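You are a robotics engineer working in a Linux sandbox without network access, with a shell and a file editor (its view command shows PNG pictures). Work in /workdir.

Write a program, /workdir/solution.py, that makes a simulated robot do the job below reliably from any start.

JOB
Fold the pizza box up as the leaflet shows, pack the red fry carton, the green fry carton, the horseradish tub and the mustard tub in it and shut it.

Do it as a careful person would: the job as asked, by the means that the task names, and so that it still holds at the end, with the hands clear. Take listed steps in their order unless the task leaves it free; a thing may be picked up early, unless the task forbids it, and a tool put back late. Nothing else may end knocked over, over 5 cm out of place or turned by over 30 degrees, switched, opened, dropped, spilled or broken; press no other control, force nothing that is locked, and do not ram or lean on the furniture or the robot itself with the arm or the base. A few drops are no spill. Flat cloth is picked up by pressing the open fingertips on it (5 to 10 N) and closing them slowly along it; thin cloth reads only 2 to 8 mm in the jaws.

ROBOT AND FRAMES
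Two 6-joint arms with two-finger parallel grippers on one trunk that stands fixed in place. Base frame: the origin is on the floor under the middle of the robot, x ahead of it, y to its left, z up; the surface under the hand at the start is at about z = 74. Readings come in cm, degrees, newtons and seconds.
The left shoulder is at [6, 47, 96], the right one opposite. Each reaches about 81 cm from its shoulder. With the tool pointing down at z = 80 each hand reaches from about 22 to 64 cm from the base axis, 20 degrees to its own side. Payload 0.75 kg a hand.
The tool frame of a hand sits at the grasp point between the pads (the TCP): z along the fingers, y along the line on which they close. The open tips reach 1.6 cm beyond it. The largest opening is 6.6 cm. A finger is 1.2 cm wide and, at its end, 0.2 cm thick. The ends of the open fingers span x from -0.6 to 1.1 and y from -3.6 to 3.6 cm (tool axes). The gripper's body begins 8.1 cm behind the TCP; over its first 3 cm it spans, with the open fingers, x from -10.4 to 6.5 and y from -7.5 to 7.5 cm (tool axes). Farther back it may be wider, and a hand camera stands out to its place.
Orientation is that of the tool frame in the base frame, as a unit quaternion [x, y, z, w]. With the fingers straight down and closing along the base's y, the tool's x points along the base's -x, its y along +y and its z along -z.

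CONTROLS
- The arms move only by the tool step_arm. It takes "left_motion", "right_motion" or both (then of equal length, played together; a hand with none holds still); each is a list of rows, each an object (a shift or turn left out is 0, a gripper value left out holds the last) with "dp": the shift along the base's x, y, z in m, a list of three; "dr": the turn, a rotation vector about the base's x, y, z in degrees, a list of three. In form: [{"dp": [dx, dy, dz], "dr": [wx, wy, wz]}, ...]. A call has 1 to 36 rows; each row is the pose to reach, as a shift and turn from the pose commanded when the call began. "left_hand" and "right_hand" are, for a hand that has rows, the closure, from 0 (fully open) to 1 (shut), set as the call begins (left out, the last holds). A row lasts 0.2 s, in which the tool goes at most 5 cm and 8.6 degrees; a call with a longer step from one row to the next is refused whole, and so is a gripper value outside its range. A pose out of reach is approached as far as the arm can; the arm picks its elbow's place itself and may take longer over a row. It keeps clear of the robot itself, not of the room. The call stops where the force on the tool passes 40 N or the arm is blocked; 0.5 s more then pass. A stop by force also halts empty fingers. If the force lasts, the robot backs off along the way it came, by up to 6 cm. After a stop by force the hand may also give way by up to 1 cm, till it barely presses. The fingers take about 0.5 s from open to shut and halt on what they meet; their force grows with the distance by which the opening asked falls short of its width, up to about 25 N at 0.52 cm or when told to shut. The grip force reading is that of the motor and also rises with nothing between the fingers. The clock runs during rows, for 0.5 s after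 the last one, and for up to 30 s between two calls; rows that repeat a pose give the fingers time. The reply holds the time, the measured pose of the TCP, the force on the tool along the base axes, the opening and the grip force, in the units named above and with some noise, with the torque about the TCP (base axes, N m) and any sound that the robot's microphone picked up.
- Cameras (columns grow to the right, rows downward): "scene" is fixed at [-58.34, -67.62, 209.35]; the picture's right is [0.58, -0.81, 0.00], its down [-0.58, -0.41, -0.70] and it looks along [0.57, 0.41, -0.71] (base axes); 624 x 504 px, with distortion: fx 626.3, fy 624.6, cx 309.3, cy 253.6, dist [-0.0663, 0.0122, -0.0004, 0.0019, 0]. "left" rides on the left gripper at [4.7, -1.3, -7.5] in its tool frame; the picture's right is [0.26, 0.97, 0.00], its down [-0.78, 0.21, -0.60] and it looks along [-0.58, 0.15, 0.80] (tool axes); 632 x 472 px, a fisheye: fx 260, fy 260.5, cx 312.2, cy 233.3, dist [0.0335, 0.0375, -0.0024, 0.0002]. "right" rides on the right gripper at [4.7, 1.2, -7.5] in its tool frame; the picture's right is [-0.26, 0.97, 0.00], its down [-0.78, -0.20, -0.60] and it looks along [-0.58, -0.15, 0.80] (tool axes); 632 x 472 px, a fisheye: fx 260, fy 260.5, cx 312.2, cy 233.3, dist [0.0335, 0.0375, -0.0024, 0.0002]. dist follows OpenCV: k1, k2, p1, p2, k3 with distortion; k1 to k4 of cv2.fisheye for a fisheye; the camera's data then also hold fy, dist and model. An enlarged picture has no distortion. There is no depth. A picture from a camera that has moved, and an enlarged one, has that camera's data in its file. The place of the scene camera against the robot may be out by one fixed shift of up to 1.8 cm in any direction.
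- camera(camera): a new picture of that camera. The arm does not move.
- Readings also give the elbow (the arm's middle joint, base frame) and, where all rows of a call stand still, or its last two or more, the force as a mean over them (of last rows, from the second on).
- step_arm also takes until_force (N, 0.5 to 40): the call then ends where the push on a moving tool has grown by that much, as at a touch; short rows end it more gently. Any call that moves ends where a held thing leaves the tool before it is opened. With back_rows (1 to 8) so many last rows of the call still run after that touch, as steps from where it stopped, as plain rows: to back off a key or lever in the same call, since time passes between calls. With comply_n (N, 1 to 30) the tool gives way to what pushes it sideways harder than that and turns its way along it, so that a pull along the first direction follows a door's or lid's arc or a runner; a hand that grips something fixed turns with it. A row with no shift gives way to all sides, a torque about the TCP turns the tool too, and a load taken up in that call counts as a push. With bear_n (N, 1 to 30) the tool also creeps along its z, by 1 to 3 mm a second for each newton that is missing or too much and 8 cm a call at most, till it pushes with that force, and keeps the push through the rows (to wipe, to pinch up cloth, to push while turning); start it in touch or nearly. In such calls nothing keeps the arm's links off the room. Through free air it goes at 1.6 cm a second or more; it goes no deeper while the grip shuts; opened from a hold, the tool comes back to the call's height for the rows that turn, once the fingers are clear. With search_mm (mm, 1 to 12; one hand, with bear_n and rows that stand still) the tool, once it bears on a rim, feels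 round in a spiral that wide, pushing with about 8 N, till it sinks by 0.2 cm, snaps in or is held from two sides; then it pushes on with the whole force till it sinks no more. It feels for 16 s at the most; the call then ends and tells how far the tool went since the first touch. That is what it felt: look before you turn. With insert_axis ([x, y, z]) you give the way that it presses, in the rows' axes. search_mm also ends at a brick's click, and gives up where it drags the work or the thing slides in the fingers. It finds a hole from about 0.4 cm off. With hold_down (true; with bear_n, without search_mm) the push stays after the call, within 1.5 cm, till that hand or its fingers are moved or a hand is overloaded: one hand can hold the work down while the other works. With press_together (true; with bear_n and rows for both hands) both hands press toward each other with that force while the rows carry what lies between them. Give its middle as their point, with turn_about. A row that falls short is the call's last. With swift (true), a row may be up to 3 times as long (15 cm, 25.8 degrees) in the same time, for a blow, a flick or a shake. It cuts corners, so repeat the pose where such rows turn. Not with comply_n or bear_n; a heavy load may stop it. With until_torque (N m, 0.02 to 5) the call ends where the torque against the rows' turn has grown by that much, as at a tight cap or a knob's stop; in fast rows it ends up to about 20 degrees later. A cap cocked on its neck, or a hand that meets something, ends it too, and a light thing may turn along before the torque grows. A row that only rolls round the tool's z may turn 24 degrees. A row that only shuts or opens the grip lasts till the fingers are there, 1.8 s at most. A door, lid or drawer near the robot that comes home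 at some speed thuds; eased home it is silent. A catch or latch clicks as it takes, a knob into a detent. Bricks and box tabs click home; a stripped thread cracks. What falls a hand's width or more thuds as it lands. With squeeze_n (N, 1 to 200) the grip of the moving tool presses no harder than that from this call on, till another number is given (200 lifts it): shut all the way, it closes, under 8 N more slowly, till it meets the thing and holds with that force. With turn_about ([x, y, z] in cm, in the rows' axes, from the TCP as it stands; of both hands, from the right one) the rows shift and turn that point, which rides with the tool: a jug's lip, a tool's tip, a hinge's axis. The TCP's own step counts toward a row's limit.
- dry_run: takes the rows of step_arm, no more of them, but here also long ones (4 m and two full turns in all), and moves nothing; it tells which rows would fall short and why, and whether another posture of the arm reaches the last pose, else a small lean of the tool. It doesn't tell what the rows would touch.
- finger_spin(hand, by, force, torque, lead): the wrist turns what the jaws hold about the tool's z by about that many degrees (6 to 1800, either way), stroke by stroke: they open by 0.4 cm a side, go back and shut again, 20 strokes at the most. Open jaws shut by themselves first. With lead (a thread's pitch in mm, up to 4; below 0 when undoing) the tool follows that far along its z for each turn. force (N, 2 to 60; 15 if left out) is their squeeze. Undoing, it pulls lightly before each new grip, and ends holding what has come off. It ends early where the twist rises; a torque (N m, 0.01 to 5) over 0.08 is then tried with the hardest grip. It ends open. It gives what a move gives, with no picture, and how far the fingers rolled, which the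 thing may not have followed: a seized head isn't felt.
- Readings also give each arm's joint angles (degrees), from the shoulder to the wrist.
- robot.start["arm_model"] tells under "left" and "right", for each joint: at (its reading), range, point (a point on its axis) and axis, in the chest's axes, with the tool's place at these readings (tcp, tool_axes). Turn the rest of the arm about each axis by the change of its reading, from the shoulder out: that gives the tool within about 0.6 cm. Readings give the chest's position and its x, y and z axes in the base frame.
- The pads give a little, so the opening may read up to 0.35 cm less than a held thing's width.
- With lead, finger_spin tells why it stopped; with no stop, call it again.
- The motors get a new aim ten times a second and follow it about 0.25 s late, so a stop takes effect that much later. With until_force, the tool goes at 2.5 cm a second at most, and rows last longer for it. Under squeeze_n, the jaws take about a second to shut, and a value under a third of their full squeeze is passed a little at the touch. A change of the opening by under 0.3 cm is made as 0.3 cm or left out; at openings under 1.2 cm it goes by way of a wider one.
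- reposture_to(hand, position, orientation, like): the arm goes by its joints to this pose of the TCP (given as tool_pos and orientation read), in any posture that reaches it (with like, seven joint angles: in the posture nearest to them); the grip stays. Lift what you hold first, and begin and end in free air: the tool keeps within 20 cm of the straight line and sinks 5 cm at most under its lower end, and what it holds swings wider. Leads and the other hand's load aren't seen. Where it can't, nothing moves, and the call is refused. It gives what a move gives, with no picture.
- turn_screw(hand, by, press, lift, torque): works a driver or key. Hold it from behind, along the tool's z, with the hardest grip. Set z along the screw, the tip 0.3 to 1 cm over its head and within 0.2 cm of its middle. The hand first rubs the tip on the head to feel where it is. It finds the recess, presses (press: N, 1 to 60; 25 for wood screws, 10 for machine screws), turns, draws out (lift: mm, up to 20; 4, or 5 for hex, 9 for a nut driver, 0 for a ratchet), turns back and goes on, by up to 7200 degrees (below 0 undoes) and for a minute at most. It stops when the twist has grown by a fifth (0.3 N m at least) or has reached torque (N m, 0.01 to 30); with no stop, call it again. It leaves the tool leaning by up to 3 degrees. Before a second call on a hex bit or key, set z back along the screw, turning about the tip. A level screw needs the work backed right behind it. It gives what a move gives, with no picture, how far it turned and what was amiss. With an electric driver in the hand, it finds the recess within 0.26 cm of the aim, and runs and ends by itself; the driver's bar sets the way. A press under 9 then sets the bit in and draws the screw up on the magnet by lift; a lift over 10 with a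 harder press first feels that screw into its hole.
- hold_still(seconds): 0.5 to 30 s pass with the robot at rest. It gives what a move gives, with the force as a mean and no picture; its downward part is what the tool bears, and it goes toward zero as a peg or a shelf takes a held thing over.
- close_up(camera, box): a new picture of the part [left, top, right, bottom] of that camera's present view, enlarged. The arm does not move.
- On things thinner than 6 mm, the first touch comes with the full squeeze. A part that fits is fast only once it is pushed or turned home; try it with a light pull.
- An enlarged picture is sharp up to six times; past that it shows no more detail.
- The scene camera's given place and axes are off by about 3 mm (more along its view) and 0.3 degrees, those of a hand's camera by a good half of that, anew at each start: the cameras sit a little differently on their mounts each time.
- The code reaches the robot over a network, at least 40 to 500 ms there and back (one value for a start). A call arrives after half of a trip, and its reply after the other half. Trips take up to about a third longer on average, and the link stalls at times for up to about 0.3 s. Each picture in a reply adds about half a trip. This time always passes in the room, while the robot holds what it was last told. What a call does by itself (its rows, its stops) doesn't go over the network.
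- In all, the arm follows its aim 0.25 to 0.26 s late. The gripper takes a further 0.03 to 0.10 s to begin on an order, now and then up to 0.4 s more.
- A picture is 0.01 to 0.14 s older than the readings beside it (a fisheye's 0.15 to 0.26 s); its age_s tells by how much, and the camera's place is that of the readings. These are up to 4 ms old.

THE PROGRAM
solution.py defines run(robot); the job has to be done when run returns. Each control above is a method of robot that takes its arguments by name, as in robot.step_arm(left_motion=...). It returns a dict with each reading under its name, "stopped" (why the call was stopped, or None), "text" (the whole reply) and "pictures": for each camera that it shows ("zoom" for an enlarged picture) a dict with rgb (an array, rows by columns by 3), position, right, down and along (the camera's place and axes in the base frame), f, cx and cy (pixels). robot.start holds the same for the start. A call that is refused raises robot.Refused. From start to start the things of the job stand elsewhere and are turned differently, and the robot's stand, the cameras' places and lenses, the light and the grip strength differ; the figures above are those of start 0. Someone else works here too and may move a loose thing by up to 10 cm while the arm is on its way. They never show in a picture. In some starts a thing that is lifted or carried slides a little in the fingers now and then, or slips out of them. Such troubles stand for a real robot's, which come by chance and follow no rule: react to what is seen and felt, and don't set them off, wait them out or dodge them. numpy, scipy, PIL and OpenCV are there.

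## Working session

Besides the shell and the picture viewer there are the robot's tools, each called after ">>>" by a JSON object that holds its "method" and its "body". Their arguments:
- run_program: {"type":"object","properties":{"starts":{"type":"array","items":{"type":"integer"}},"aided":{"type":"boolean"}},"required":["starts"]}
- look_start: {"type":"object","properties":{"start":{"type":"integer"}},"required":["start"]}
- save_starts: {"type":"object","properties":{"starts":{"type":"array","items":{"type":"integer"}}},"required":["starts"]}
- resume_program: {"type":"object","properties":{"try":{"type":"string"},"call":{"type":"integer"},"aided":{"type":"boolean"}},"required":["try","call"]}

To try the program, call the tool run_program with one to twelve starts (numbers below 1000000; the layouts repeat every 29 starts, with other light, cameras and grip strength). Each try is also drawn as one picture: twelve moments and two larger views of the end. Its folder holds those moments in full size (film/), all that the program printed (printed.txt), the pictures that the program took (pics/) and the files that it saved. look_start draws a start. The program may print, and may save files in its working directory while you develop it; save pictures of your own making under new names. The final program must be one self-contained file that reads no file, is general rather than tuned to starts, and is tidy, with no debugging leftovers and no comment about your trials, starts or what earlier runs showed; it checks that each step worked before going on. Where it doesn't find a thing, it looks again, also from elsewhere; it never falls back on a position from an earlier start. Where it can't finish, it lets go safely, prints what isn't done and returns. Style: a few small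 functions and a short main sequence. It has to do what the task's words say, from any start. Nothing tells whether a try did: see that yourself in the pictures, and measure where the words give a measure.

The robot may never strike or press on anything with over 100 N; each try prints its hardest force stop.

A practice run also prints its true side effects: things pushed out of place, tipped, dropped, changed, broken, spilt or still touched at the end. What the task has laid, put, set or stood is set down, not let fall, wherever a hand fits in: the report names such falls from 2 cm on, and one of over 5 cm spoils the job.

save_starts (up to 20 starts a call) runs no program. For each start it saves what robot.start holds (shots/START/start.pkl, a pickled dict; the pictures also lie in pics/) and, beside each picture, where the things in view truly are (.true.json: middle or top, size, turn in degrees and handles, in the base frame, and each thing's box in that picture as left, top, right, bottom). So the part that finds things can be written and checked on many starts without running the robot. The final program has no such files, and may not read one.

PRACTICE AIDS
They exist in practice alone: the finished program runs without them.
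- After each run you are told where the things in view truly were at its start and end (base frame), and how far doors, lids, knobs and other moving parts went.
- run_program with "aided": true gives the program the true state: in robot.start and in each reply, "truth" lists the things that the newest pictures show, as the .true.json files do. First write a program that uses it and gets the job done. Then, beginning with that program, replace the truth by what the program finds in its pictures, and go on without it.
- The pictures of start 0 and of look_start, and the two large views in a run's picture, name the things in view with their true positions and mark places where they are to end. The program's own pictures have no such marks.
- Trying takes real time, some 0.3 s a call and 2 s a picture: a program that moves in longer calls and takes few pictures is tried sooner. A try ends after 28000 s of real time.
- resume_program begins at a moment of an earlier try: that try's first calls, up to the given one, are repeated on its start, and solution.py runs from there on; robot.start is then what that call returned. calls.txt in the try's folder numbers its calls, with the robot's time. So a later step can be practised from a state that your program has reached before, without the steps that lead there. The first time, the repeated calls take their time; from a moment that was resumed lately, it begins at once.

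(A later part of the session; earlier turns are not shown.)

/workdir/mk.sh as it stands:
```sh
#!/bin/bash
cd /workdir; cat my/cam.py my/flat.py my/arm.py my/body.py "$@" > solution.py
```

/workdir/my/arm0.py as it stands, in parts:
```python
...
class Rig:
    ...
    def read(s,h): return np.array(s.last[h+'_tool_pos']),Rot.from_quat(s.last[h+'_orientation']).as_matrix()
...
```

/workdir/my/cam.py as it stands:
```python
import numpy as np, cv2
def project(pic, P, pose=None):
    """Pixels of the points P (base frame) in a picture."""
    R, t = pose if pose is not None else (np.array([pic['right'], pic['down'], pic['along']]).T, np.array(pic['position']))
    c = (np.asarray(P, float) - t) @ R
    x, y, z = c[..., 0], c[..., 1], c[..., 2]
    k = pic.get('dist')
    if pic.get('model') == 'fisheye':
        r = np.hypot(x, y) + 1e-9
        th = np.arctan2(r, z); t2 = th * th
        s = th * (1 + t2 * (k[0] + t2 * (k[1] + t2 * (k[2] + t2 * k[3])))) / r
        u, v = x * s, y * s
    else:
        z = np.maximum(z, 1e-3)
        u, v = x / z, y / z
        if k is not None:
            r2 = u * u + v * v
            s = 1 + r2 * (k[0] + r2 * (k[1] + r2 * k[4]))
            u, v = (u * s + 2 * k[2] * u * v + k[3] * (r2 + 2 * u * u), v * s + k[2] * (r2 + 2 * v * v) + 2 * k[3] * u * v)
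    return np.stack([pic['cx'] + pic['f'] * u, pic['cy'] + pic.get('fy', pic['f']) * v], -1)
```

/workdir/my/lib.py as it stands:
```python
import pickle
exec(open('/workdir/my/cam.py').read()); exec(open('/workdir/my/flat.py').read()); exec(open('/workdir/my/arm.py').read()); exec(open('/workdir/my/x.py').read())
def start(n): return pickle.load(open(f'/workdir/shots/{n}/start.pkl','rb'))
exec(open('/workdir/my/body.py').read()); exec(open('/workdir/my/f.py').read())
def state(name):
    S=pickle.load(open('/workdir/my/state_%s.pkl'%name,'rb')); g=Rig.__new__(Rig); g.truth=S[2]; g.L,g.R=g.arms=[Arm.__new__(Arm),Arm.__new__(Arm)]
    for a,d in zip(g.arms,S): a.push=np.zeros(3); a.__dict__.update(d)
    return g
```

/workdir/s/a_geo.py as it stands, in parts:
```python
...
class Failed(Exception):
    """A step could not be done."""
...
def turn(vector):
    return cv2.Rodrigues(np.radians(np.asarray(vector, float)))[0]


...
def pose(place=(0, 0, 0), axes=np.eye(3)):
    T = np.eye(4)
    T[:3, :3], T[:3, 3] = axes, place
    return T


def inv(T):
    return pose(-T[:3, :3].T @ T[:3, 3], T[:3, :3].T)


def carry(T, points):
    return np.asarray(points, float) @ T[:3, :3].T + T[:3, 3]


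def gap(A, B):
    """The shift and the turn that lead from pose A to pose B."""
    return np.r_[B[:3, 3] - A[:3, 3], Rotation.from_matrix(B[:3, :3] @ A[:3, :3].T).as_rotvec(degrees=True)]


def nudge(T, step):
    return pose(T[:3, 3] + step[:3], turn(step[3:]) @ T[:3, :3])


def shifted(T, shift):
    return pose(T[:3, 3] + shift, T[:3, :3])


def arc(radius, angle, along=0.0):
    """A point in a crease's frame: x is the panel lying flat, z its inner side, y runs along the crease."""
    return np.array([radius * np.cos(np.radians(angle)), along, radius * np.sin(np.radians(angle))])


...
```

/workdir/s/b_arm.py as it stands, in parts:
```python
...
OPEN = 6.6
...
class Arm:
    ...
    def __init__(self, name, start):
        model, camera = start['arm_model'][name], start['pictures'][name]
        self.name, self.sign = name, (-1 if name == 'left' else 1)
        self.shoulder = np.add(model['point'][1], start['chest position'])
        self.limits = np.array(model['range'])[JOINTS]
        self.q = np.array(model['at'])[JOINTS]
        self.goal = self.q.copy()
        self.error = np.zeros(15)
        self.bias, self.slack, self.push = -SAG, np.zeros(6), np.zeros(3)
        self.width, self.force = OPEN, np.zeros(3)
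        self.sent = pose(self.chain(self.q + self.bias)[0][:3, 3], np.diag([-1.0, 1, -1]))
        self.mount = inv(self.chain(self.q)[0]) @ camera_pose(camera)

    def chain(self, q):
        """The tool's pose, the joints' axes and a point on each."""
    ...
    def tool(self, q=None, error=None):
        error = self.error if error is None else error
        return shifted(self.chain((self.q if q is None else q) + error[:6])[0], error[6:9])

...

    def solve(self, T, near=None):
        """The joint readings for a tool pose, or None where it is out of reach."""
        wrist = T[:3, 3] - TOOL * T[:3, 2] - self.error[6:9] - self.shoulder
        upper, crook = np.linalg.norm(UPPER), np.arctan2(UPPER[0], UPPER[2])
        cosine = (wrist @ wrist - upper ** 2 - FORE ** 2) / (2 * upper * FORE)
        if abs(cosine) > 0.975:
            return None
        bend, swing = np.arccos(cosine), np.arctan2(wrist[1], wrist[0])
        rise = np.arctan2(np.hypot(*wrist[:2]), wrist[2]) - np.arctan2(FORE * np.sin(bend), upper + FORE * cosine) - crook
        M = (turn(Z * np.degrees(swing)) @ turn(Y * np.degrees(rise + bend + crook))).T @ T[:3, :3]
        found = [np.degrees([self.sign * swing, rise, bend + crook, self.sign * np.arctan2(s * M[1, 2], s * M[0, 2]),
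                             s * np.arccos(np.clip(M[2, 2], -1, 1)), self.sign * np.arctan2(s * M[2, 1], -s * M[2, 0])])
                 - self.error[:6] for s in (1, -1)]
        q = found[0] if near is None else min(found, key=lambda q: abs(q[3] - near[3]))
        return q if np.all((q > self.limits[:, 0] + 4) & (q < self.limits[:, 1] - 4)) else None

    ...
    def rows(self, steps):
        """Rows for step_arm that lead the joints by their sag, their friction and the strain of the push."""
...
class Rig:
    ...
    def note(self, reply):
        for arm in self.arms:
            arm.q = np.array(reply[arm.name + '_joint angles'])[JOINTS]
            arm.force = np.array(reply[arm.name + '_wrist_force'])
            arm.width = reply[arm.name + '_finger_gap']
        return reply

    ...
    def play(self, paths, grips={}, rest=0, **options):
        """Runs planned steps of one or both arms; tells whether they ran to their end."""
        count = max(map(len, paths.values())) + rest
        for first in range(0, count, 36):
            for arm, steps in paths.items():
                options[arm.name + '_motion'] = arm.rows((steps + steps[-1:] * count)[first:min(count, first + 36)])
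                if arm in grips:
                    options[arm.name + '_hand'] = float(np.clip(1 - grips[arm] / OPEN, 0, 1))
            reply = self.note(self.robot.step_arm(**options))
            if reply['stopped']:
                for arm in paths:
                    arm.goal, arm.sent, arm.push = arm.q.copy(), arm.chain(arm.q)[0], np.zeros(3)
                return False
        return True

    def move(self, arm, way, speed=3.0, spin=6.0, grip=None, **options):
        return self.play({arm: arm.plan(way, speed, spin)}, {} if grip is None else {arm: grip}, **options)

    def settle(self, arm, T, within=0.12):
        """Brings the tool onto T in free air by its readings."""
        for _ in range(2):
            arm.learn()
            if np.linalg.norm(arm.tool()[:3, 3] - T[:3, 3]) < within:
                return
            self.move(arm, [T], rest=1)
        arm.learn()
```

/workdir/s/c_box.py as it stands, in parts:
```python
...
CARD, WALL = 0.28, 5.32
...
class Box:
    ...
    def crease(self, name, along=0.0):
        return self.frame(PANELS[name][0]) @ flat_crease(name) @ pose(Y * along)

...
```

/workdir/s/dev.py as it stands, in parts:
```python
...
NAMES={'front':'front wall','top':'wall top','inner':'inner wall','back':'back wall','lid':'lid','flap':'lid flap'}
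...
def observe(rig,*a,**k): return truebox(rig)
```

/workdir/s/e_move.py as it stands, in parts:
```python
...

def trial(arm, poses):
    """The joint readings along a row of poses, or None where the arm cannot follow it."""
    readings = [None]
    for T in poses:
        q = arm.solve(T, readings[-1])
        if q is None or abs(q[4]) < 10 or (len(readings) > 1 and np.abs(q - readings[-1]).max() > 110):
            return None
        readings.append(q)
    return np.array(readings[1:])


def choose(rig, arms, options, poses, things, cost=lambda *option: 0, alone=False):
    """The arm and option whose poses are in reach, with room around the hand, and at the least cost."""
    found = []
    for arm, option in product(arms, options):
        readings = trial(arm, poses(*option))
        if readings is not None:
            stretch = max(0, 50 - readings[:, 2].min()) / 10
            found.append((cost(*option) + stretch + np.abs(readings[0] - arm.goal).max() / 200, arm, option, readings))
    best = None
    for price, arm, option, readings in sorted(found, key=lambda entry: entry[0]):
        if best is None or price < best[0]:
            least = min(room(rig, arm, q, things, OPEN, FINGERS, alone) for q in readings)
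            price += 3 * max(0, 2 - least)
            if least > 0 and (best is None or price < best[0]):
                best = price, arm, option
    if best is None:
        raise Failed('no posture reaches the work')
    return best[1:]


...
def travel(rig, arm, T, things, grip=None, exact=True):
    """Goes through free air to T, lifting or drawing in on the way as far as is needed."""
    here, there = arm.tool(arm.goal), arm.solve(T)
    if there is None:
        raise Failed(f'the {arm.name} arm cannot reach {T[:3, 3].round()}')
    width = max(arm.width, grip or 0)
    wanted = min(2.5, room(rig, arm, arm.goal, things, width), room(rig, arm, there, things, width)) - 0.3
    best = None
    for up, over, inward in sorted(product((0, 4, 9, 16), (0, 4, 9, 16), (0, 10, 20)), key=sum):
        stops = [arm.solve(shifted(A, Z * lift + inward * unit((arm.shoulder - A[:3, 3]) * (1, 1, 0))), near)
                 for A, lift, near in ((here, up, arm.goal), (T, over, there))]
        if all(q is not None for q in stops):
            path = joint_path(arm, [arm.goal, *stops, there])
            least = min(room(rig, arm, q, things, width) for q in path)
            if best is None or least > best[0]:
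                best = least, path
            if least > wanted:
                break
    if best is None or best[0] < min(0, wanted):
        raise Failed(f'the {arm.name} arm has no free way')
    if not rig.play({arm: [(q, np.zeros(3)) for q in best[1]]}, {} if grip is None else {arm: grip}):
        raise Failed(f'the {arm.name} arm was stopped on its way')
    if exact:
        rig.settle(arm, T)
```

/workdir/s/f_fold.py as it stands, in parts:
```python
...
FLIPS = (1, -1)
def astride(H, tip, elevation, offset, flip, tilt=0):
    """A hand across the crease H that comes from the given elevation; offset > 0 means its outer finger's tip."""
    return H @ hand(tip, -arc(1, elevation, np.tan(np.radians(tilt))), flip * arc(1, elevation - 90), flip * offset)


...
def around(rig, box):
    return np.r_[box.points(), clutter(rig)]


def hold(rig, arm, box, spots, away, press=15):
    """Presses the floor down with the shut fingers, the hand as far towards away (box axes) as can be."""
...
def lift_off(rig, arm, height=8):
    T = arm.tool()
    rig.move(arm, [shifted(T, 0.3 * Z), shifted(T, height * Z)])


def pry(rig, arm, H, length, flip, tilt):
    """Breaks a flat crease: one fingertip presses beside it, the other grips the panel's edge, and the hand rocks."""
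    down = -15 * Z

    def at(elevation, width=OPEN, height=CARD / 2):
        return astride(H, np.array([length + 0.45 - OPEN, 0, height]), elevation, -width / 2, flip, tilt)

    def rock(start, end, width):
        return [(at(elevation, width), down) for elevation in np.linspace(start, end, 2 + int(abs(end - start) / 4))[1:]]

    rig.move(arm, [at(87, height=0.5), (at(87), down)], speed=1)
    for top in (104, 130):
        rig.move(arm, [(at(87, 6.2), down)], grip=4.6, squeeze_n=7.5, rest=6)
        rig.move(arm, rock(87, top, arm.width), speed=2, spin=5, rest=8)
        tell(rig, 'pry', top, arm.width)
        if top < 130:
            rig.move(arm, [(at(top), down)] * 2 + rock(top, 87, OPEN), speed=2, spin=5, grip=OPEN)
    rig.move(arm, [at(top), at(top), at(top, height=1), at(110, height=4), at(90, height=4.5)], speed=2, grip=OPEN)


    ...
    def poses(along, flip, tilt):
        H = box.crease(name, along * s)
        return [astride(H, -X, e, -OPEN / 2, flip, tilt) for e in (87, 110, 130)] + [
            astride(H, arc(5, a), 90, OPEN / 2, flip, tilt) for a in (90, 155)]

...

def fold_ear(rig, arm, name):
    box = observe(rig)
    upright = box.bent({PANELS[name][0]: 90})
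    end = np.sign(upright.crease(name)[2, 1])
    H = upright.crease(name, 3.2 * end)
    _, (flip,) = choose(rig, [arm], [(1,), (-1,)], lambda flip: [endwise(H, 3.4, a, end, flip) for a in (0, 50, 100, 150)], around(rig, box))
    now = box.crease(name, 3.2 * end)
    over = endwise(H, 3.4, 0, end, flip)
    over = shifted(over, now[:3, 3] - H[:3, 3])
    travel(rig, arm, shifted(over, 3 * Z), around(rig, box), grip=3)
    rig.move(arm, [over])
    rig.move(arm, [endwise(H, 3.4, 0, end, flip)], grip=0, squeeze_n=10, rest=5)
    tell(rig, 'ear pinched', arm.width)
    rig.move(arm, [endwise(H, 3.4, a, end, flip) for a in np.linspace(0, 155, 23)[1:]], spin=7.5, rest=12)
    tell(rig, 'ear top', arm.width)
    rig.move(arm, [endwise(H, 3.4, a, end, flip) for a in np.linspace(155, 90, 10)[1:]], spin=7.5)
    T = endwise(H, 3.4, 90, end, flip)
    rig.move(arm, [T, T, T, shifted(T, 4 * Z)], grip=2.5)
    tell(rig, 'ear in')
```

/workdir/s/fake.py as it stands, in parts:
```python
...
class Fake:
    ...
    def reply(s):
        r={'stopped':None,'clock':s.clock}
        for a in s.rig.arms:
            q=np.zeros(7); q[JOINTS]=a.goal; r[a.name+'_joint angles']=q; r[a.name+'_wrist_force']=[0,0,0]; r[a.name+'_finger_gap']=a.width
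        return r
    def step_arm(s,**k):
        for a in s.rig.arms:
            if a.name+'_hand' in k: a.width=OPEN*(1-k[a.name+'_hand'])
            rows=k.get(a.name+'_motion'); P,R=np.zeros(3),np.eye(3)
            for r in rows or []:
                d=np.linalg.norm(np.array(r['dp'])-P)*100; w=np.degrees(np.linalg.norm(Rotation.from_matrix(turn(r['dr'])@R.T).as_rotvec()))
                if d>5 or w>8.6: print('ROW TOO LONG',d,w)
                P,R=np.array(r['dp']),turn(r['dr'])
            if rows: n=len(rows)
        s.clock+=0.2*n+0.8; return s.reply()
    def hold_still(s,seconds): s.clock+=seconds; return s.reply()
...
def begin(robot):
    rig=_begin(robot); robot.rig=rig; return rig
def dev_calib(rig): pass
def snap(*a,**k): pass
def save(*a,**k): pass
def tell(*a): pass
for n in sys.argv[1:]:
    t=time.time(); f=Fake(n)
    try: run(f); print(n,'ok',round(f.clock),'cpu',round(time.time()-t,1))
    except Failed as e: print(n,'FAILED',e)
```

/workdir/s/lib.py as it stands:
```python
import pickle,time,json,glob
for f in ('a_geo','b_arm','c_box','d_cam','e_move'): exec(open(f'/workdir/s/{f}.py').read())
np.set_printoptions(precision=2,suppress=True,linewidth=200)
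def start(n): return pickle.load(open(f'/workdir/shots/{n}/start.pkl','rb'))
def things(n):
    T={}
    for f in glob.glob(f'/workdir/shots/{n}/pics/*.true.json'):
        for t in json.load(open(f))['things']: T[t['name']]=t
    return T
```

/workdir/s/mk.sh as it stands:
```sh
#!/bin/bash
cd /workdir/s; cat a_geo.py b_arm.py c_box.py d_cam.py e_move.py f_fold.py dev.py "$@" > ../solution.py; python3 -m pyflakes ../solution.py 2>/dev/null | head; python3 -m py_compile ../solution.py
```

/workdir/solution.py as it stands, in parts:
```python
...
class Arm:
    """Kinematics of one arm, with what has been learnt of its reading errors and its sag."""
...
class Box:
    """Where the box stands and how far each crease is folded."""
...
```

```bash
cd /workdir/s && python3 - <<'E'
s=open('f_fold.py').read()
a=s.index('def pry('); b=s.index('def fold_ear(')
new='''def pry(rig, arm, name, length, alongs):
    """Breaks a flat crease: one fingertip presses beside it, the other grips the panel's edge, and the hand rocks."""
    box, level, down = observe(rig), 88.5, -15 * Z

    def at(along, flip, tilt, elevation, width=OPEN, height=CARD / 2):
        return astride(box.crease(name, along), np.array([length + 0.6 - OPEN, 0, height]), elevation, -width / 2, flip, tilt)

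    _, option = choose(rig, [arm], list(product(alongs, FLIPS, range(-20, 21, 5))),
                       lambda *o: [at(*o, level, height=3), at(*o, 85), at(*o, 110), at(*o, 132), at(*o, 132, height=2)],
                       around(rig, box), lambda along, flip, tilt: abs(tilt) / 5 + alongs.index(along) / 2)
    print('pry', name, option)

    def rock(start, end, width):
        return [(at(*option, elevation, width), down) for elevation in np.linspace(start, end, 2 + int(abs(end - start) / 4))[1:]]

    for _ in range(4):
        travel(rig, arm, at(*option, level, height=2), around(rig, box), grip=OPEN)
        rig.move(arm, [at(*option, level, height=0.5), (at(*option, level), down)], speed=1)
        for top in (104, 130):
            rig.move(arm, [(at(*option, level, 6.1), down)], grip=4.6, squeeze_n=7.5, rest=6)
            outer = carry(inv(box.crease(name)) @ arm.tool(), (0.27, option[1] * arm.width / 2, 1.6))[0]
            held = arm.width > length + 0.1 and rig.move(arm, rock(level, top, arm.width), speed=2, spin=5, rest=8)
            tell(rig, 'pry', top, arm.width, outer.round(2), held)
            if not held:
                break
            if top < 130:
                rig.move(arm, [(at(*option, top), down)] * 2 + rock(top, level, OPEN), speed=2, spin=5, grip=OPEN)
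        T = arm.tool()
        rig.move(arm, [T, T, shifted(T, Z)], grip=OPEN)
        if held:
            return rig.move(arm, [at(*option, 110, height=3), at(*option, 90, height=3)])
        level += 0.8 if outer > length else -0.8
        lift_off(rig, arm, 3)
        box = observe(rig)
    raise Failed('a panel would not come off the table')


def raise_side(rig, arm, s):
    name = 'side', s
    pry(rig, arm, name, WALL, [-3 * s, -5 * s, -7 * s])
    box = observe(rig)
    start = box.angles[name]

    def at(along, flip, tilt, tip):
        return astride(box.crease(name, along), tip, 90, OPEN / 2, flip, tilt)

    beside = arc(WALL, start) + (0.6, 0, -0.9)
    _, option = choose(rig, [arm], list(product((-3 * s, -5 * s, -7 * s), FLIPS, range(-20, 21, 5))),
                       lambda *o: [at(*o, tip) for tip in (beside + 3 * Z, beside, arc(5, 90), arc(5, 150))], around(rig, box),
                       lambda along, flip, tilt: abs(tilt) / 5 + abs(along) / 4)

    def pushing(angle):
        tip = arc(WALL, angle) - (0.06, 0, 0.9) if angle < 90 else arc(4.5, angle) + arc(CARD / 2, angle - 90)
        across = 1 + 0.03 * angle
        inward = 1 + across * np.tan(np.radians(60 - angle)) if angle < 60 else 0
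        return at(*option, tip), box.crease(name)[:3, :3] @ (arc(across, angle + 90) - arc(inward, angle))

    travel(rig, arm, at(*option, beside + 2 * Z), around(rig, box), grip=OPEN, exact=False)
    rig.move(arm, [at(*option, beside)])
    rig.settle(arm, at(*option, beside))
    rig.move(arm, [pushing(angle) for angle in np.linspace(start, 146, 20)], speed=1, rest=14)
    tell(rig, 'top')
    rig.move(arm, [at(*option, arc(4.6, angle)) for angle in np.linspace(135, 70, 5)] + [at(*option, np.array([1.8, 0, 7]))], speed=1.5)
    tell(rig, 'side up')


def lift_by(rig, arm, name, edge, bends, alongs):
    """Pinches the panel name, whose edge has been prised up, and leads it through the given (crease: angle) bends."""
    box = observe(rig)

    def at(along, flip, angles, back=0.0, out=0.0):
        H = box.bent(angles).crease(name, along) @ pose(axes=turn(-Y * angles[name]))
        return astride(H, np.array([edge - 2 + back, 0, -out]), 0, 0, flip)

    _, option = choose(rig, [arm], list(product(alongs, FLIPS)), lambda *o: [at(*o, bends[0], 3, 0.4)] + [at(*o, b) for b in bends[::3]],
                       around(rig, box), lambda along, flip: alongs.index(along) / 2)
    print('lift', option)
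    travel(rig, arm, at(*option, bends[0], 3, 0.4), around(rig, box), grip=OPEN)
    rig.move(arm, [at(*option, bends[0], 0, 0.4)], speed=1.5)
    rig.move(arm, [at(*option, bends[0])], grip=0, squeeze_n=12, rest=6)
    tell(rig, 'pinched', arm.width)
    for part in np.array_split(bends[1:], 3):
        rig.move(arm, [at(*option, b) for b in part], speed=1.5)
        tell(rig, 'lift', arm.width)
    rig.note(rig.robot.hold_still(seconds=2))
    return lambda angles, back=0.0, out=0.0: at(*option, angles, back, out)


def raise_front(rig, arm):
    pry(rig, arm, 'inner', 5.15, [0, -2, 2])
    bends = [{'front': 90 * k, 'top': 22 - 8 * k, 'inner': 33 - 12 * k} for k in np.linspace(0, 1, 13)]
    at = lift_by(rig, arm, 'inner', 5.15, bends, [0, -3, 3, -5, 5])
    back = [{'front': a, 'top': 12, 'inner': 18} for a in np.linspace(85, 55, 5)]
    rig.move(arm, [at(b) for b in back])
    rig.move(arm, [at(back[-1])] * 2 + [at(back[-1], 4)], grip=4)
    tell(rig, 'front up')


def roll_front(rig, arm):
    box = observe(rig)
    H = box.crease('front')

    def jaws(along, flip, fold, back=0.0):
        """One fingertip on the upright front wall, the other on the inner wall folded this far."""
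        bent = box.bent({'front': 90, 'top': fold / 2, 'inner': fold / 2})
        upper = carry(inv(H) @ bent.crease('inner'), arc(3.5, fold / 2) + arc(CARD / 2, fold / 2 - 90))
        lower = np.array([CARD / 2, 0, np.interp(fold, (60, 180), (3.0, 2.0))])
        elevation = 180 - np.degrees(np.arctan2(lower[0] - upper[0], upper[2] - lower[2]) + np.pi / 2) + 0
        elevation = np.degrees(np.arctan2(lower[0] - upper[0], upper[2] - lower[2]))
        return astride(H, (upper + lower) / 2 + (back, along, 0), elevation, 0, flip), np.linalg.norm(upper - lower)

    folds = (60, 85, 105, 125, 145, 165, 180)
    _, option = choose(rig, [arm], list(product((0, -3, 3), FLIPS)),
                       lambda *o: [jaws(*o, 60, 9)[0]] + [jaws(*o, fold)[0] for fold in folds], around(rig, box), lambda along, flip: abs(along) / 4)
    T, width = jaws(*option, 60, 9)
    travel(rig, arm, T, around(rig, box), grip=width)
    for fold in folds:
        T, width = jaws(*option, fold)
        rig.move(arm, [T], speed=1.5, grip=width, squeeze_n=200)
        tell(rig, 'fold', fold, arm.width, round(width, 2))
    rig.move(arm, [T], grip=0, rest=8)
    tell(rig, 'squeezed', arm.width, rig.robot.last['text'][-300:])
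    rig.move(arm, [T, T, T, shifted(T, 6 * Z)], grip=4)
    tell(rig, 'rolled')


'''
s=s[:a]+new+s[b:]
s=s.replace("""        elevation = 180 - np.degrees(np.arctan2(lower[0] - upper[0], upper[2] - lower[2]) + np.pi / 2) + 0\n""","")
open('f_fold.py','w').write(s)
s=open('b_arm.py').read()
s=s.replace("""arm.goal, arm.sent, arm.push = arm.q.copy(), arm.chain(arm.q)[0], np.zeros(3)
""","""arm.goal, arm.sent, arm.push, arm.adrift = arm.q.copy(), arm.chain(arm.q)[0], np.zeros(3), True
""")
s=s.replace("self.width, self.force = OPEN, np.zeros(3)","self.width, self.force, self.adrift = OPEN, np.zeros(3), False")
s=s.replace("""    def settle(self""","""    def resume(self, arm):
        \"\"\"A stop leaves the commanded pose unknown; this sets it anew, in free air.\"\"\"
        arm.rows([(arm.q, np.zeros(3))])
        self.note(self.robot.reposture_to(hand=arm.name, position=arm.sent[:3, 3].tolist(),
                                          orientation=Rotation.from_matrix(arm.sent[:3, :3]).as_quat().tolist()))
        arm.adrift = False

    def settle(self""")
open('b_arm.py','w').write(s)
s=open('e_move.py').read()
s=s.replace("""    here, there = arm.tool""","""    if arm.adrift:
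        rig.resume(arm)
    here, there = arm.tool""")
open('e_move.py','w').write(s)
s=open('fake.py').read()
s=s.replace("a.width=OPEN*(1-k[a.name+'_hand'])","a.width=5.9 if k.get('squeeze_n')==7.5 else OPEN*(1-k[a.name+'_hand'])").replace("r={'stopped':None,","r={'stopped':None,'text':'',")
s=s.replace("for n in sys.argv","""_pry=pry
def pry(rig,arm,name,*a):
    _pry(rig,arm,name,*a); rig.robot.truth.setdefault(NAMES[name],{})['now']=22
for n in sys.argv""")
open('fake.py','w').write(s)
E
cat > x1.py <<'E'
def run(robot):
    rig=begin(robot); L,R=rig.arms
    dev_calib(rig); save(rig,'c')
    hold(rig,R,observe(rig),[(0,4),(3,4),(0,6),(3,6)],Y); tell(rig,'held')
    for s in (1,-1): raise_side(rig,L,s)
    save(rig,'s')
    for s in (1,-1): fold_ear(rig,L,('front ear',s))
    save(rig,'e')
    raise_front(rig,L)
    save(rig,'f'); snap(rig)
    roll_front(rig,L)
    save(rig,'r'); snap(rig)
E
./mk.sh x1.py; python3 fake.py 5 9 24 10
```

```text
hold ((0, 6), 90, 35, 1)
pry ('side', 1) (-3, 1, 0)
pry ('side', -1) (5, -1, 15)
5 FAILED the left arm cannot reach [50. 18. 77.]
hold ((0, 6), 90, 35, 1)
pry ('side', 1) (-3, 1, 0)
pry ('side', -1) (7, 1, 10)
pry inner (0, 1, 0)
lift (0, 1)
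9 ok 182 cpu 2.7
hold ((0, 6), 90, 35, 1)
pry ('side', 1) (-3, 1, 0)
pry ('side', -1) (5, -1, 10)
24 FAILED the left arm cannot reach [50. 13. 77.]
hold ((0, 6), 90, 35, 1)
pry ('side', 1) (-3, 1, 0)
pry ('side', -1) (7, -1, 10)
10 FAILED the left arm cannot reach [50. 14. 77.]
```

```bash
cd /workdir/s && python3 - <<'E'
s=open('b_arm.py').read()
s=s.replace("def solve(self, T, near=None):","def solve(self, T, near=None, margin=1.5):")
s=s.replace("if abs(cosine) > 0.975:","if abs(cosine) > np.cos(np.radians(3.5 * margin)):")
s=s.replace("self.limits[:, 0] + 4) & (q < self.limits[:, 1] - 4))","self.limits[:, 0] + margin) & (q < self.limits[:, 1] - margin))")
open('b_arm.py','w').write(s)
s=open('e_move.py').read()
s=s.replace("q = arm.solve(T, readings[-1])","q = arm.solve(T, readings[-1], 5)")
open('e_move.py','w').write(s)
E
./mk.sh x1.py; python3 fake.py 5 9 24 10 7 12 3 14 27
```

```text
hold ((0, 6), 90, 35, 1)
pry ('side', 1) (-3, 1, 0)
pry ('side', -1) (5, -1, 15)
5 FAILED the left arm cannot reach [50. 18. 77.]
hold ((0, 6), 90, 35, 1)
pry ('side', 1) (-3, 1, 0)
pry ('side', -1) (7, 1, 10)
pry inner (0, 1, 0)
lift (0, 1)
9 ok 182 cpu 2.6
hold ((0, 6), 90, 35, 1)
pry ('side', 1) (-3, 1, 0)
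pry ('side', -1) (5, -1, 10)
24 FAILED the left arm cannot reach [50. 13. 77.]
hold ((0, 6), 90, 35, 1)
pry ('side', 1) (-3, 1, 0)
pry ('side', -1) (7, -1, 10)
10 FAILED the left arm cannot reach [50. 14. 77.]
hold ((0, 6), 90, 35, 1)
pry ('side', 1) (-3, 1, 0)
pry ('side', -1) (7, -1, 10)
7 FAILED the left arm cannot reach [52. 16. 77.]
hold ((0, 6), 90, 35, 1)
12 FAILED no posture reaches the work
hold ((0, 6), 90, 35, 1)
pry ('side', 1) (-7, 1, 0)
pry ('side', -1) (3, -1, 0)
3 FAILED the left arm cannot reach [48. 17. 77.]
hold ((0, 6), 90, 35, 1)
pry ('side', 1) (-3, 1, 0)
14 FAILED no posture reaches the work
hold ((0, 6), 90, 35, 1)
pry ('side', 1) (-3, 1, 0)
pry ('side', -1) (7, -1, 5)
27 FAILED the left arm cannot reach [53. 19. 77.]
```

```bash
cd /workdir/s && sed -i "s/    except Failed as e: print(n,'FAILED',e)/    except Failed as e:\n        import traceback; print(n,'FAILED',e,[(x.name,x.lineno) for x in traceback.extract_tb(e.__traceback__)][2:],[a.goal.round() for a in f.rig.arms])/" fake.py && python3 fake.py 5 3 12 | grep FAIL; grep -n "def pry" ../solution.py
```

```text
5 FAILED the left arm cannot reach [50. 18. 77.] [('raise_side', 486), ('pry', 36), ('pry', 468), ('move', 212), ('plan', 152)] [array([ 28.,  47.,  78.,  17.,  48., 120.]), array([45., 59., 60., 40., 48., 99.])]
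3 FAILED the left arm cannot reach [48. 17. 77.] [('raise_side', 486), ('pry', 36), ('pry', 468), ('move', 212), ('plan', 152)] [array([ 35.,  51.,  67.,   1.,  63., 108.]), array([ 61.,  54.,  70.,  19.,  23., 153.])]
12 FAILED no posture reaches the work [('raise_side', 486), ('pry', 36), ('pry', 454), ('choose', 361)] [array([16.,  5., 83., -0., 94., 16.]), array([ 56.,  57.,  63.,  39.,  40., 109.])]
447:def pry(rig, arm, name, length, alongs):
```

```bash
cd /workdir/s && sed -n 468p ../solution.py && cat > t.py <<'E'
exec(open('/workdir/s/lib.py').read()); exec(open('/workdir/s/f_fold.py').read())
s=start(5); L=Arm('left',s); box=Box((41.1,10.1,-168))
for e in range(85,136,5):
    T=astride(box.crease(('side',-1),5), np.array([WALL+0.6-OPEN,0,.14]), e, -3, -1, 15); print(e,L.solve(T),T[:3,3])
E
python3 t.py
```

```text
            held = arm.width > length + 0.1 and rig.move(arm, rock(level, top, arm.width), speed=2, spin=5, rest=8)
85 [ 27.19  48.8   74.7   18.74  52.18 118.85] [51.25 18.06 75.49]
90 [ 28.49  46.07  79.54  15.98  45.65 120.16] [51.14 18.04 75.76]
95 [ 29.88  43.66  84.04  12.47  39.21 122.45] [51.   18.01 76.01]
100 [ 31.36  41.59  88.24   7.72  32.92 126.2 ] [50.84 17.97 76.25]
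105 [ 32.92  39.87  92.13   0.85  26.91 132.25] [50.67 17.93 76.48]
110 [ 34.56  38.52  95.73  -9.74  21.46 142.2 ] [50.47 17.89 76.69]
115 [ 36.25  37.54  99.02 -26.56  17.2  158.54] [50.25 17.85 76.89]
120 None [50.02 17.8  77.06]
125 [  39.76   36.77  104.63  -76.35   16.44 -152.2 ] [49.78 17.75 77.21]
130 [  41.54   37.    106.93  -95.11   20.3  -133.52] [49.53 17.69 77.34]
135 [  43.3    37.65  108.86 -106.79   25.63 -121.8 ] [49.26 17.64 77.44]
```

```bash
cd /workdir/s && python3 - <<'E'
s=open('e_move.py').read()
a=s.index('def trial('); b=s.index('def choose(')
s=s[:a]+'''def trial(arm, poses):
    """The joint readings at a row of poses, or None where the arm cannot follow it with ease."""
    readings = [arm.solve(poses[0], margin=5)]
    for A, B in zip(poses, poses[1:]):
        q, d = readings[-1], gap(A, B)
        n = 1 + int(np.linalg.norm(d[3:]) / 9)
        for k in range(1, n + 1):
            if q is not None:
                last, q = q, arm.solve(nudge(A, d * k / n), q, 5)
                if q is not None and np.abs(q - last).max() > 45:
                    return None
        readings.append(q)
    return None if readings[-1] is None else np.array(readings)


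'''+s[b:]
open('e_move.py','w').write(s)
E
./mk.sh x1.py; python3 fake.py 5 9 24 10 7 12 3 14 27 | grep -v hold
```

```text
pry ('side', 1) (-3, 1, 0)
pry ('side', -1) (7, 1, 10)
pry inner (0, 1, 0)
lift (-5, 1)
5 ok 182 cpu 3.2
pry ('side', 1) (-3, 1, 0)
pry ('side', -1) (7, 1, 10)
pry inner (0, 1, 0)
lift (0, 1)
9 ok 182 cpu 3.3
pry ('side', 1) (-3, 1, 0)
pry ('side', -1) (5, -1, 15)
24 FAILED the left arm cannot reach [50. 13. 77.] [('raise_side', 490), ('pry', 36), ('pry', 472), ('move', 212), ('plan', 152)] [array([ 32.,  57.,  57.,  16.,  63., 103.]), array([ 52.,  47.,  86.,  44.,  21., 116.])]
pry ('side', 1) (-3, 1, 0)
pry ('side', -1) (5, -1, 20)
10 FAILED the left arm cannot reach [50. 12. 77.] [('raise_side', 490), ('pry', 36), ('pry', 472), ('move', 212), ('plan', 152)] [array([ 31.,  56.,  60.,  22.,  58., 105.]), array([ 48.,  46.,  87.,  50.,  26., 103.])]
pry ('side', 1) (-3, 1, 0)
pry ('side', -1) (5, -1, 20)
pry inner (0, 1, 0)
lift (-5, 1)
7 ok 174 cpu 2.9
pry ('side', 1) (-3, -1, -15)
pry ('side', -1) (3, -1, 20)
12 FAILED the left arm cannot reach [43. 22. 80.] [('raise_side', 490), ('pry', 36), ('pry', 481), ('move', 212), ('plan', 152)] [array([ 43.,  26., 130.,  43., -24.,  89.]), array([ 56.,  57.,  63.,  39.,  40., 109.])]
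pry ('side', 1) (-7, 1, 0)
pry ('side', -1) (5, -1, 20)
pry inner (0, 1, 0)
lift (-5, 1)
3 ok 174 cpu 3.0
pry ('side', 1) (-3, 1, 0)
14 FAILED no posture reaches the work [('raise_side', 490), ('pry', 36), ('pry', 458), ('choose', 365)] [array([ 47.,  24., 104.,  -0.,  52., 115.]), array([ 56.,  45.,  89.,  31.,  13., 139.])]
pry ('side', 1) (-3, 1, 0)
pry ('side', -1) (3, -1, 15)
pry inner (0, 1, 0)
lift (-5, 1)
27 ok 174 cpu 2.9
```

```bash
cd /workdir/s && python3 - <<'E'
s=open('e_move.py').read()
s=s.replace("""            stretch = max(0, 50 - readings[:, 2].min()) / 10
""","""            stretch = max(0, 50 - readings[:, 2].min()) / 10 + max(0, 25 - np.abs(readings[:, 4]).min()) / 5 \\
                + max(0, np.abs(readings[:, 5]).max() - 145) / 8
""")
open('e_move.py','w').write(s)
s=open('f_fold.py').read()
s=s.replace("""            return rig.move(arm, [at(*option, 110, height=3), at(*option, 90, height=3)])
""","""            return
""").replace("rig.move(arm, [T, T, shifted(T, Z)], grip=OPEN)","rig.move(arm, [T, T, shifted(T, 2 * Z)], grip=OPEN)").replace("        lift_off(rig, arm, 3)\n","")
open('f_fold.py','w').write(s)
E
./mk.sh x1.py; python3 fake.py 5 9 24 10 7 12 3 27 | grep -v hold
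```

```text
pry ('side', 1) (-3, 1, 0)
pry ('side', -1) (7, 1, 10)
pry inner (0, 1, 0)
lift (-5, 1)
5 ok 180 cpu 3.4
pry ('side', 1) (-7, -1, -10)
pry ('side', -1) (7, 1, 10)
pry inner (0, 1, 0)
lift (0, 1)
9 ok 176 cpu 3.3
pry ('side', 1) (-5, 1, 0)
pry ('side', -1) (7, 1, 5)
pry inner (0, 1, 0)
lift (-3, 1)
24 ok 178 cpu 3.1
pry ('side', 1) (-3, 1, 0)
pry ('side', -1) (7, 1, 5)
pry inner (0, 1, 0)
lift (-5, 1)
10 ok 179 cpu 3.4
pry ('side', 1) (-3, 1, 0)
pry ('side', -1) (7, 1, 5)
pry inner (0, 1, 0)
lift (-5, 1)
7 ok 179 cpu 3.1
pry ('side', 1) (-3, -1, -15)
pry ('side', -1) (7, 1, 5)
pry inner (0, 1, 0)
lift (-5, 1)
12 ok 177 cpu 3.5
pry ('side', 1) (-7, 1, 0)
pry ('side', -1) (5, -1, 20)
pry inner (0, 1, 0)
lift (-3, 1)
3 ok 172 cpu 3.0
pry ('side', 1) (-3, 1, 0)
pry ('side', -1) (3, -1, 15)
pry inner (0, 1, 0)
lift (-5, 1)
27 ok 172 cpu 2.8
```

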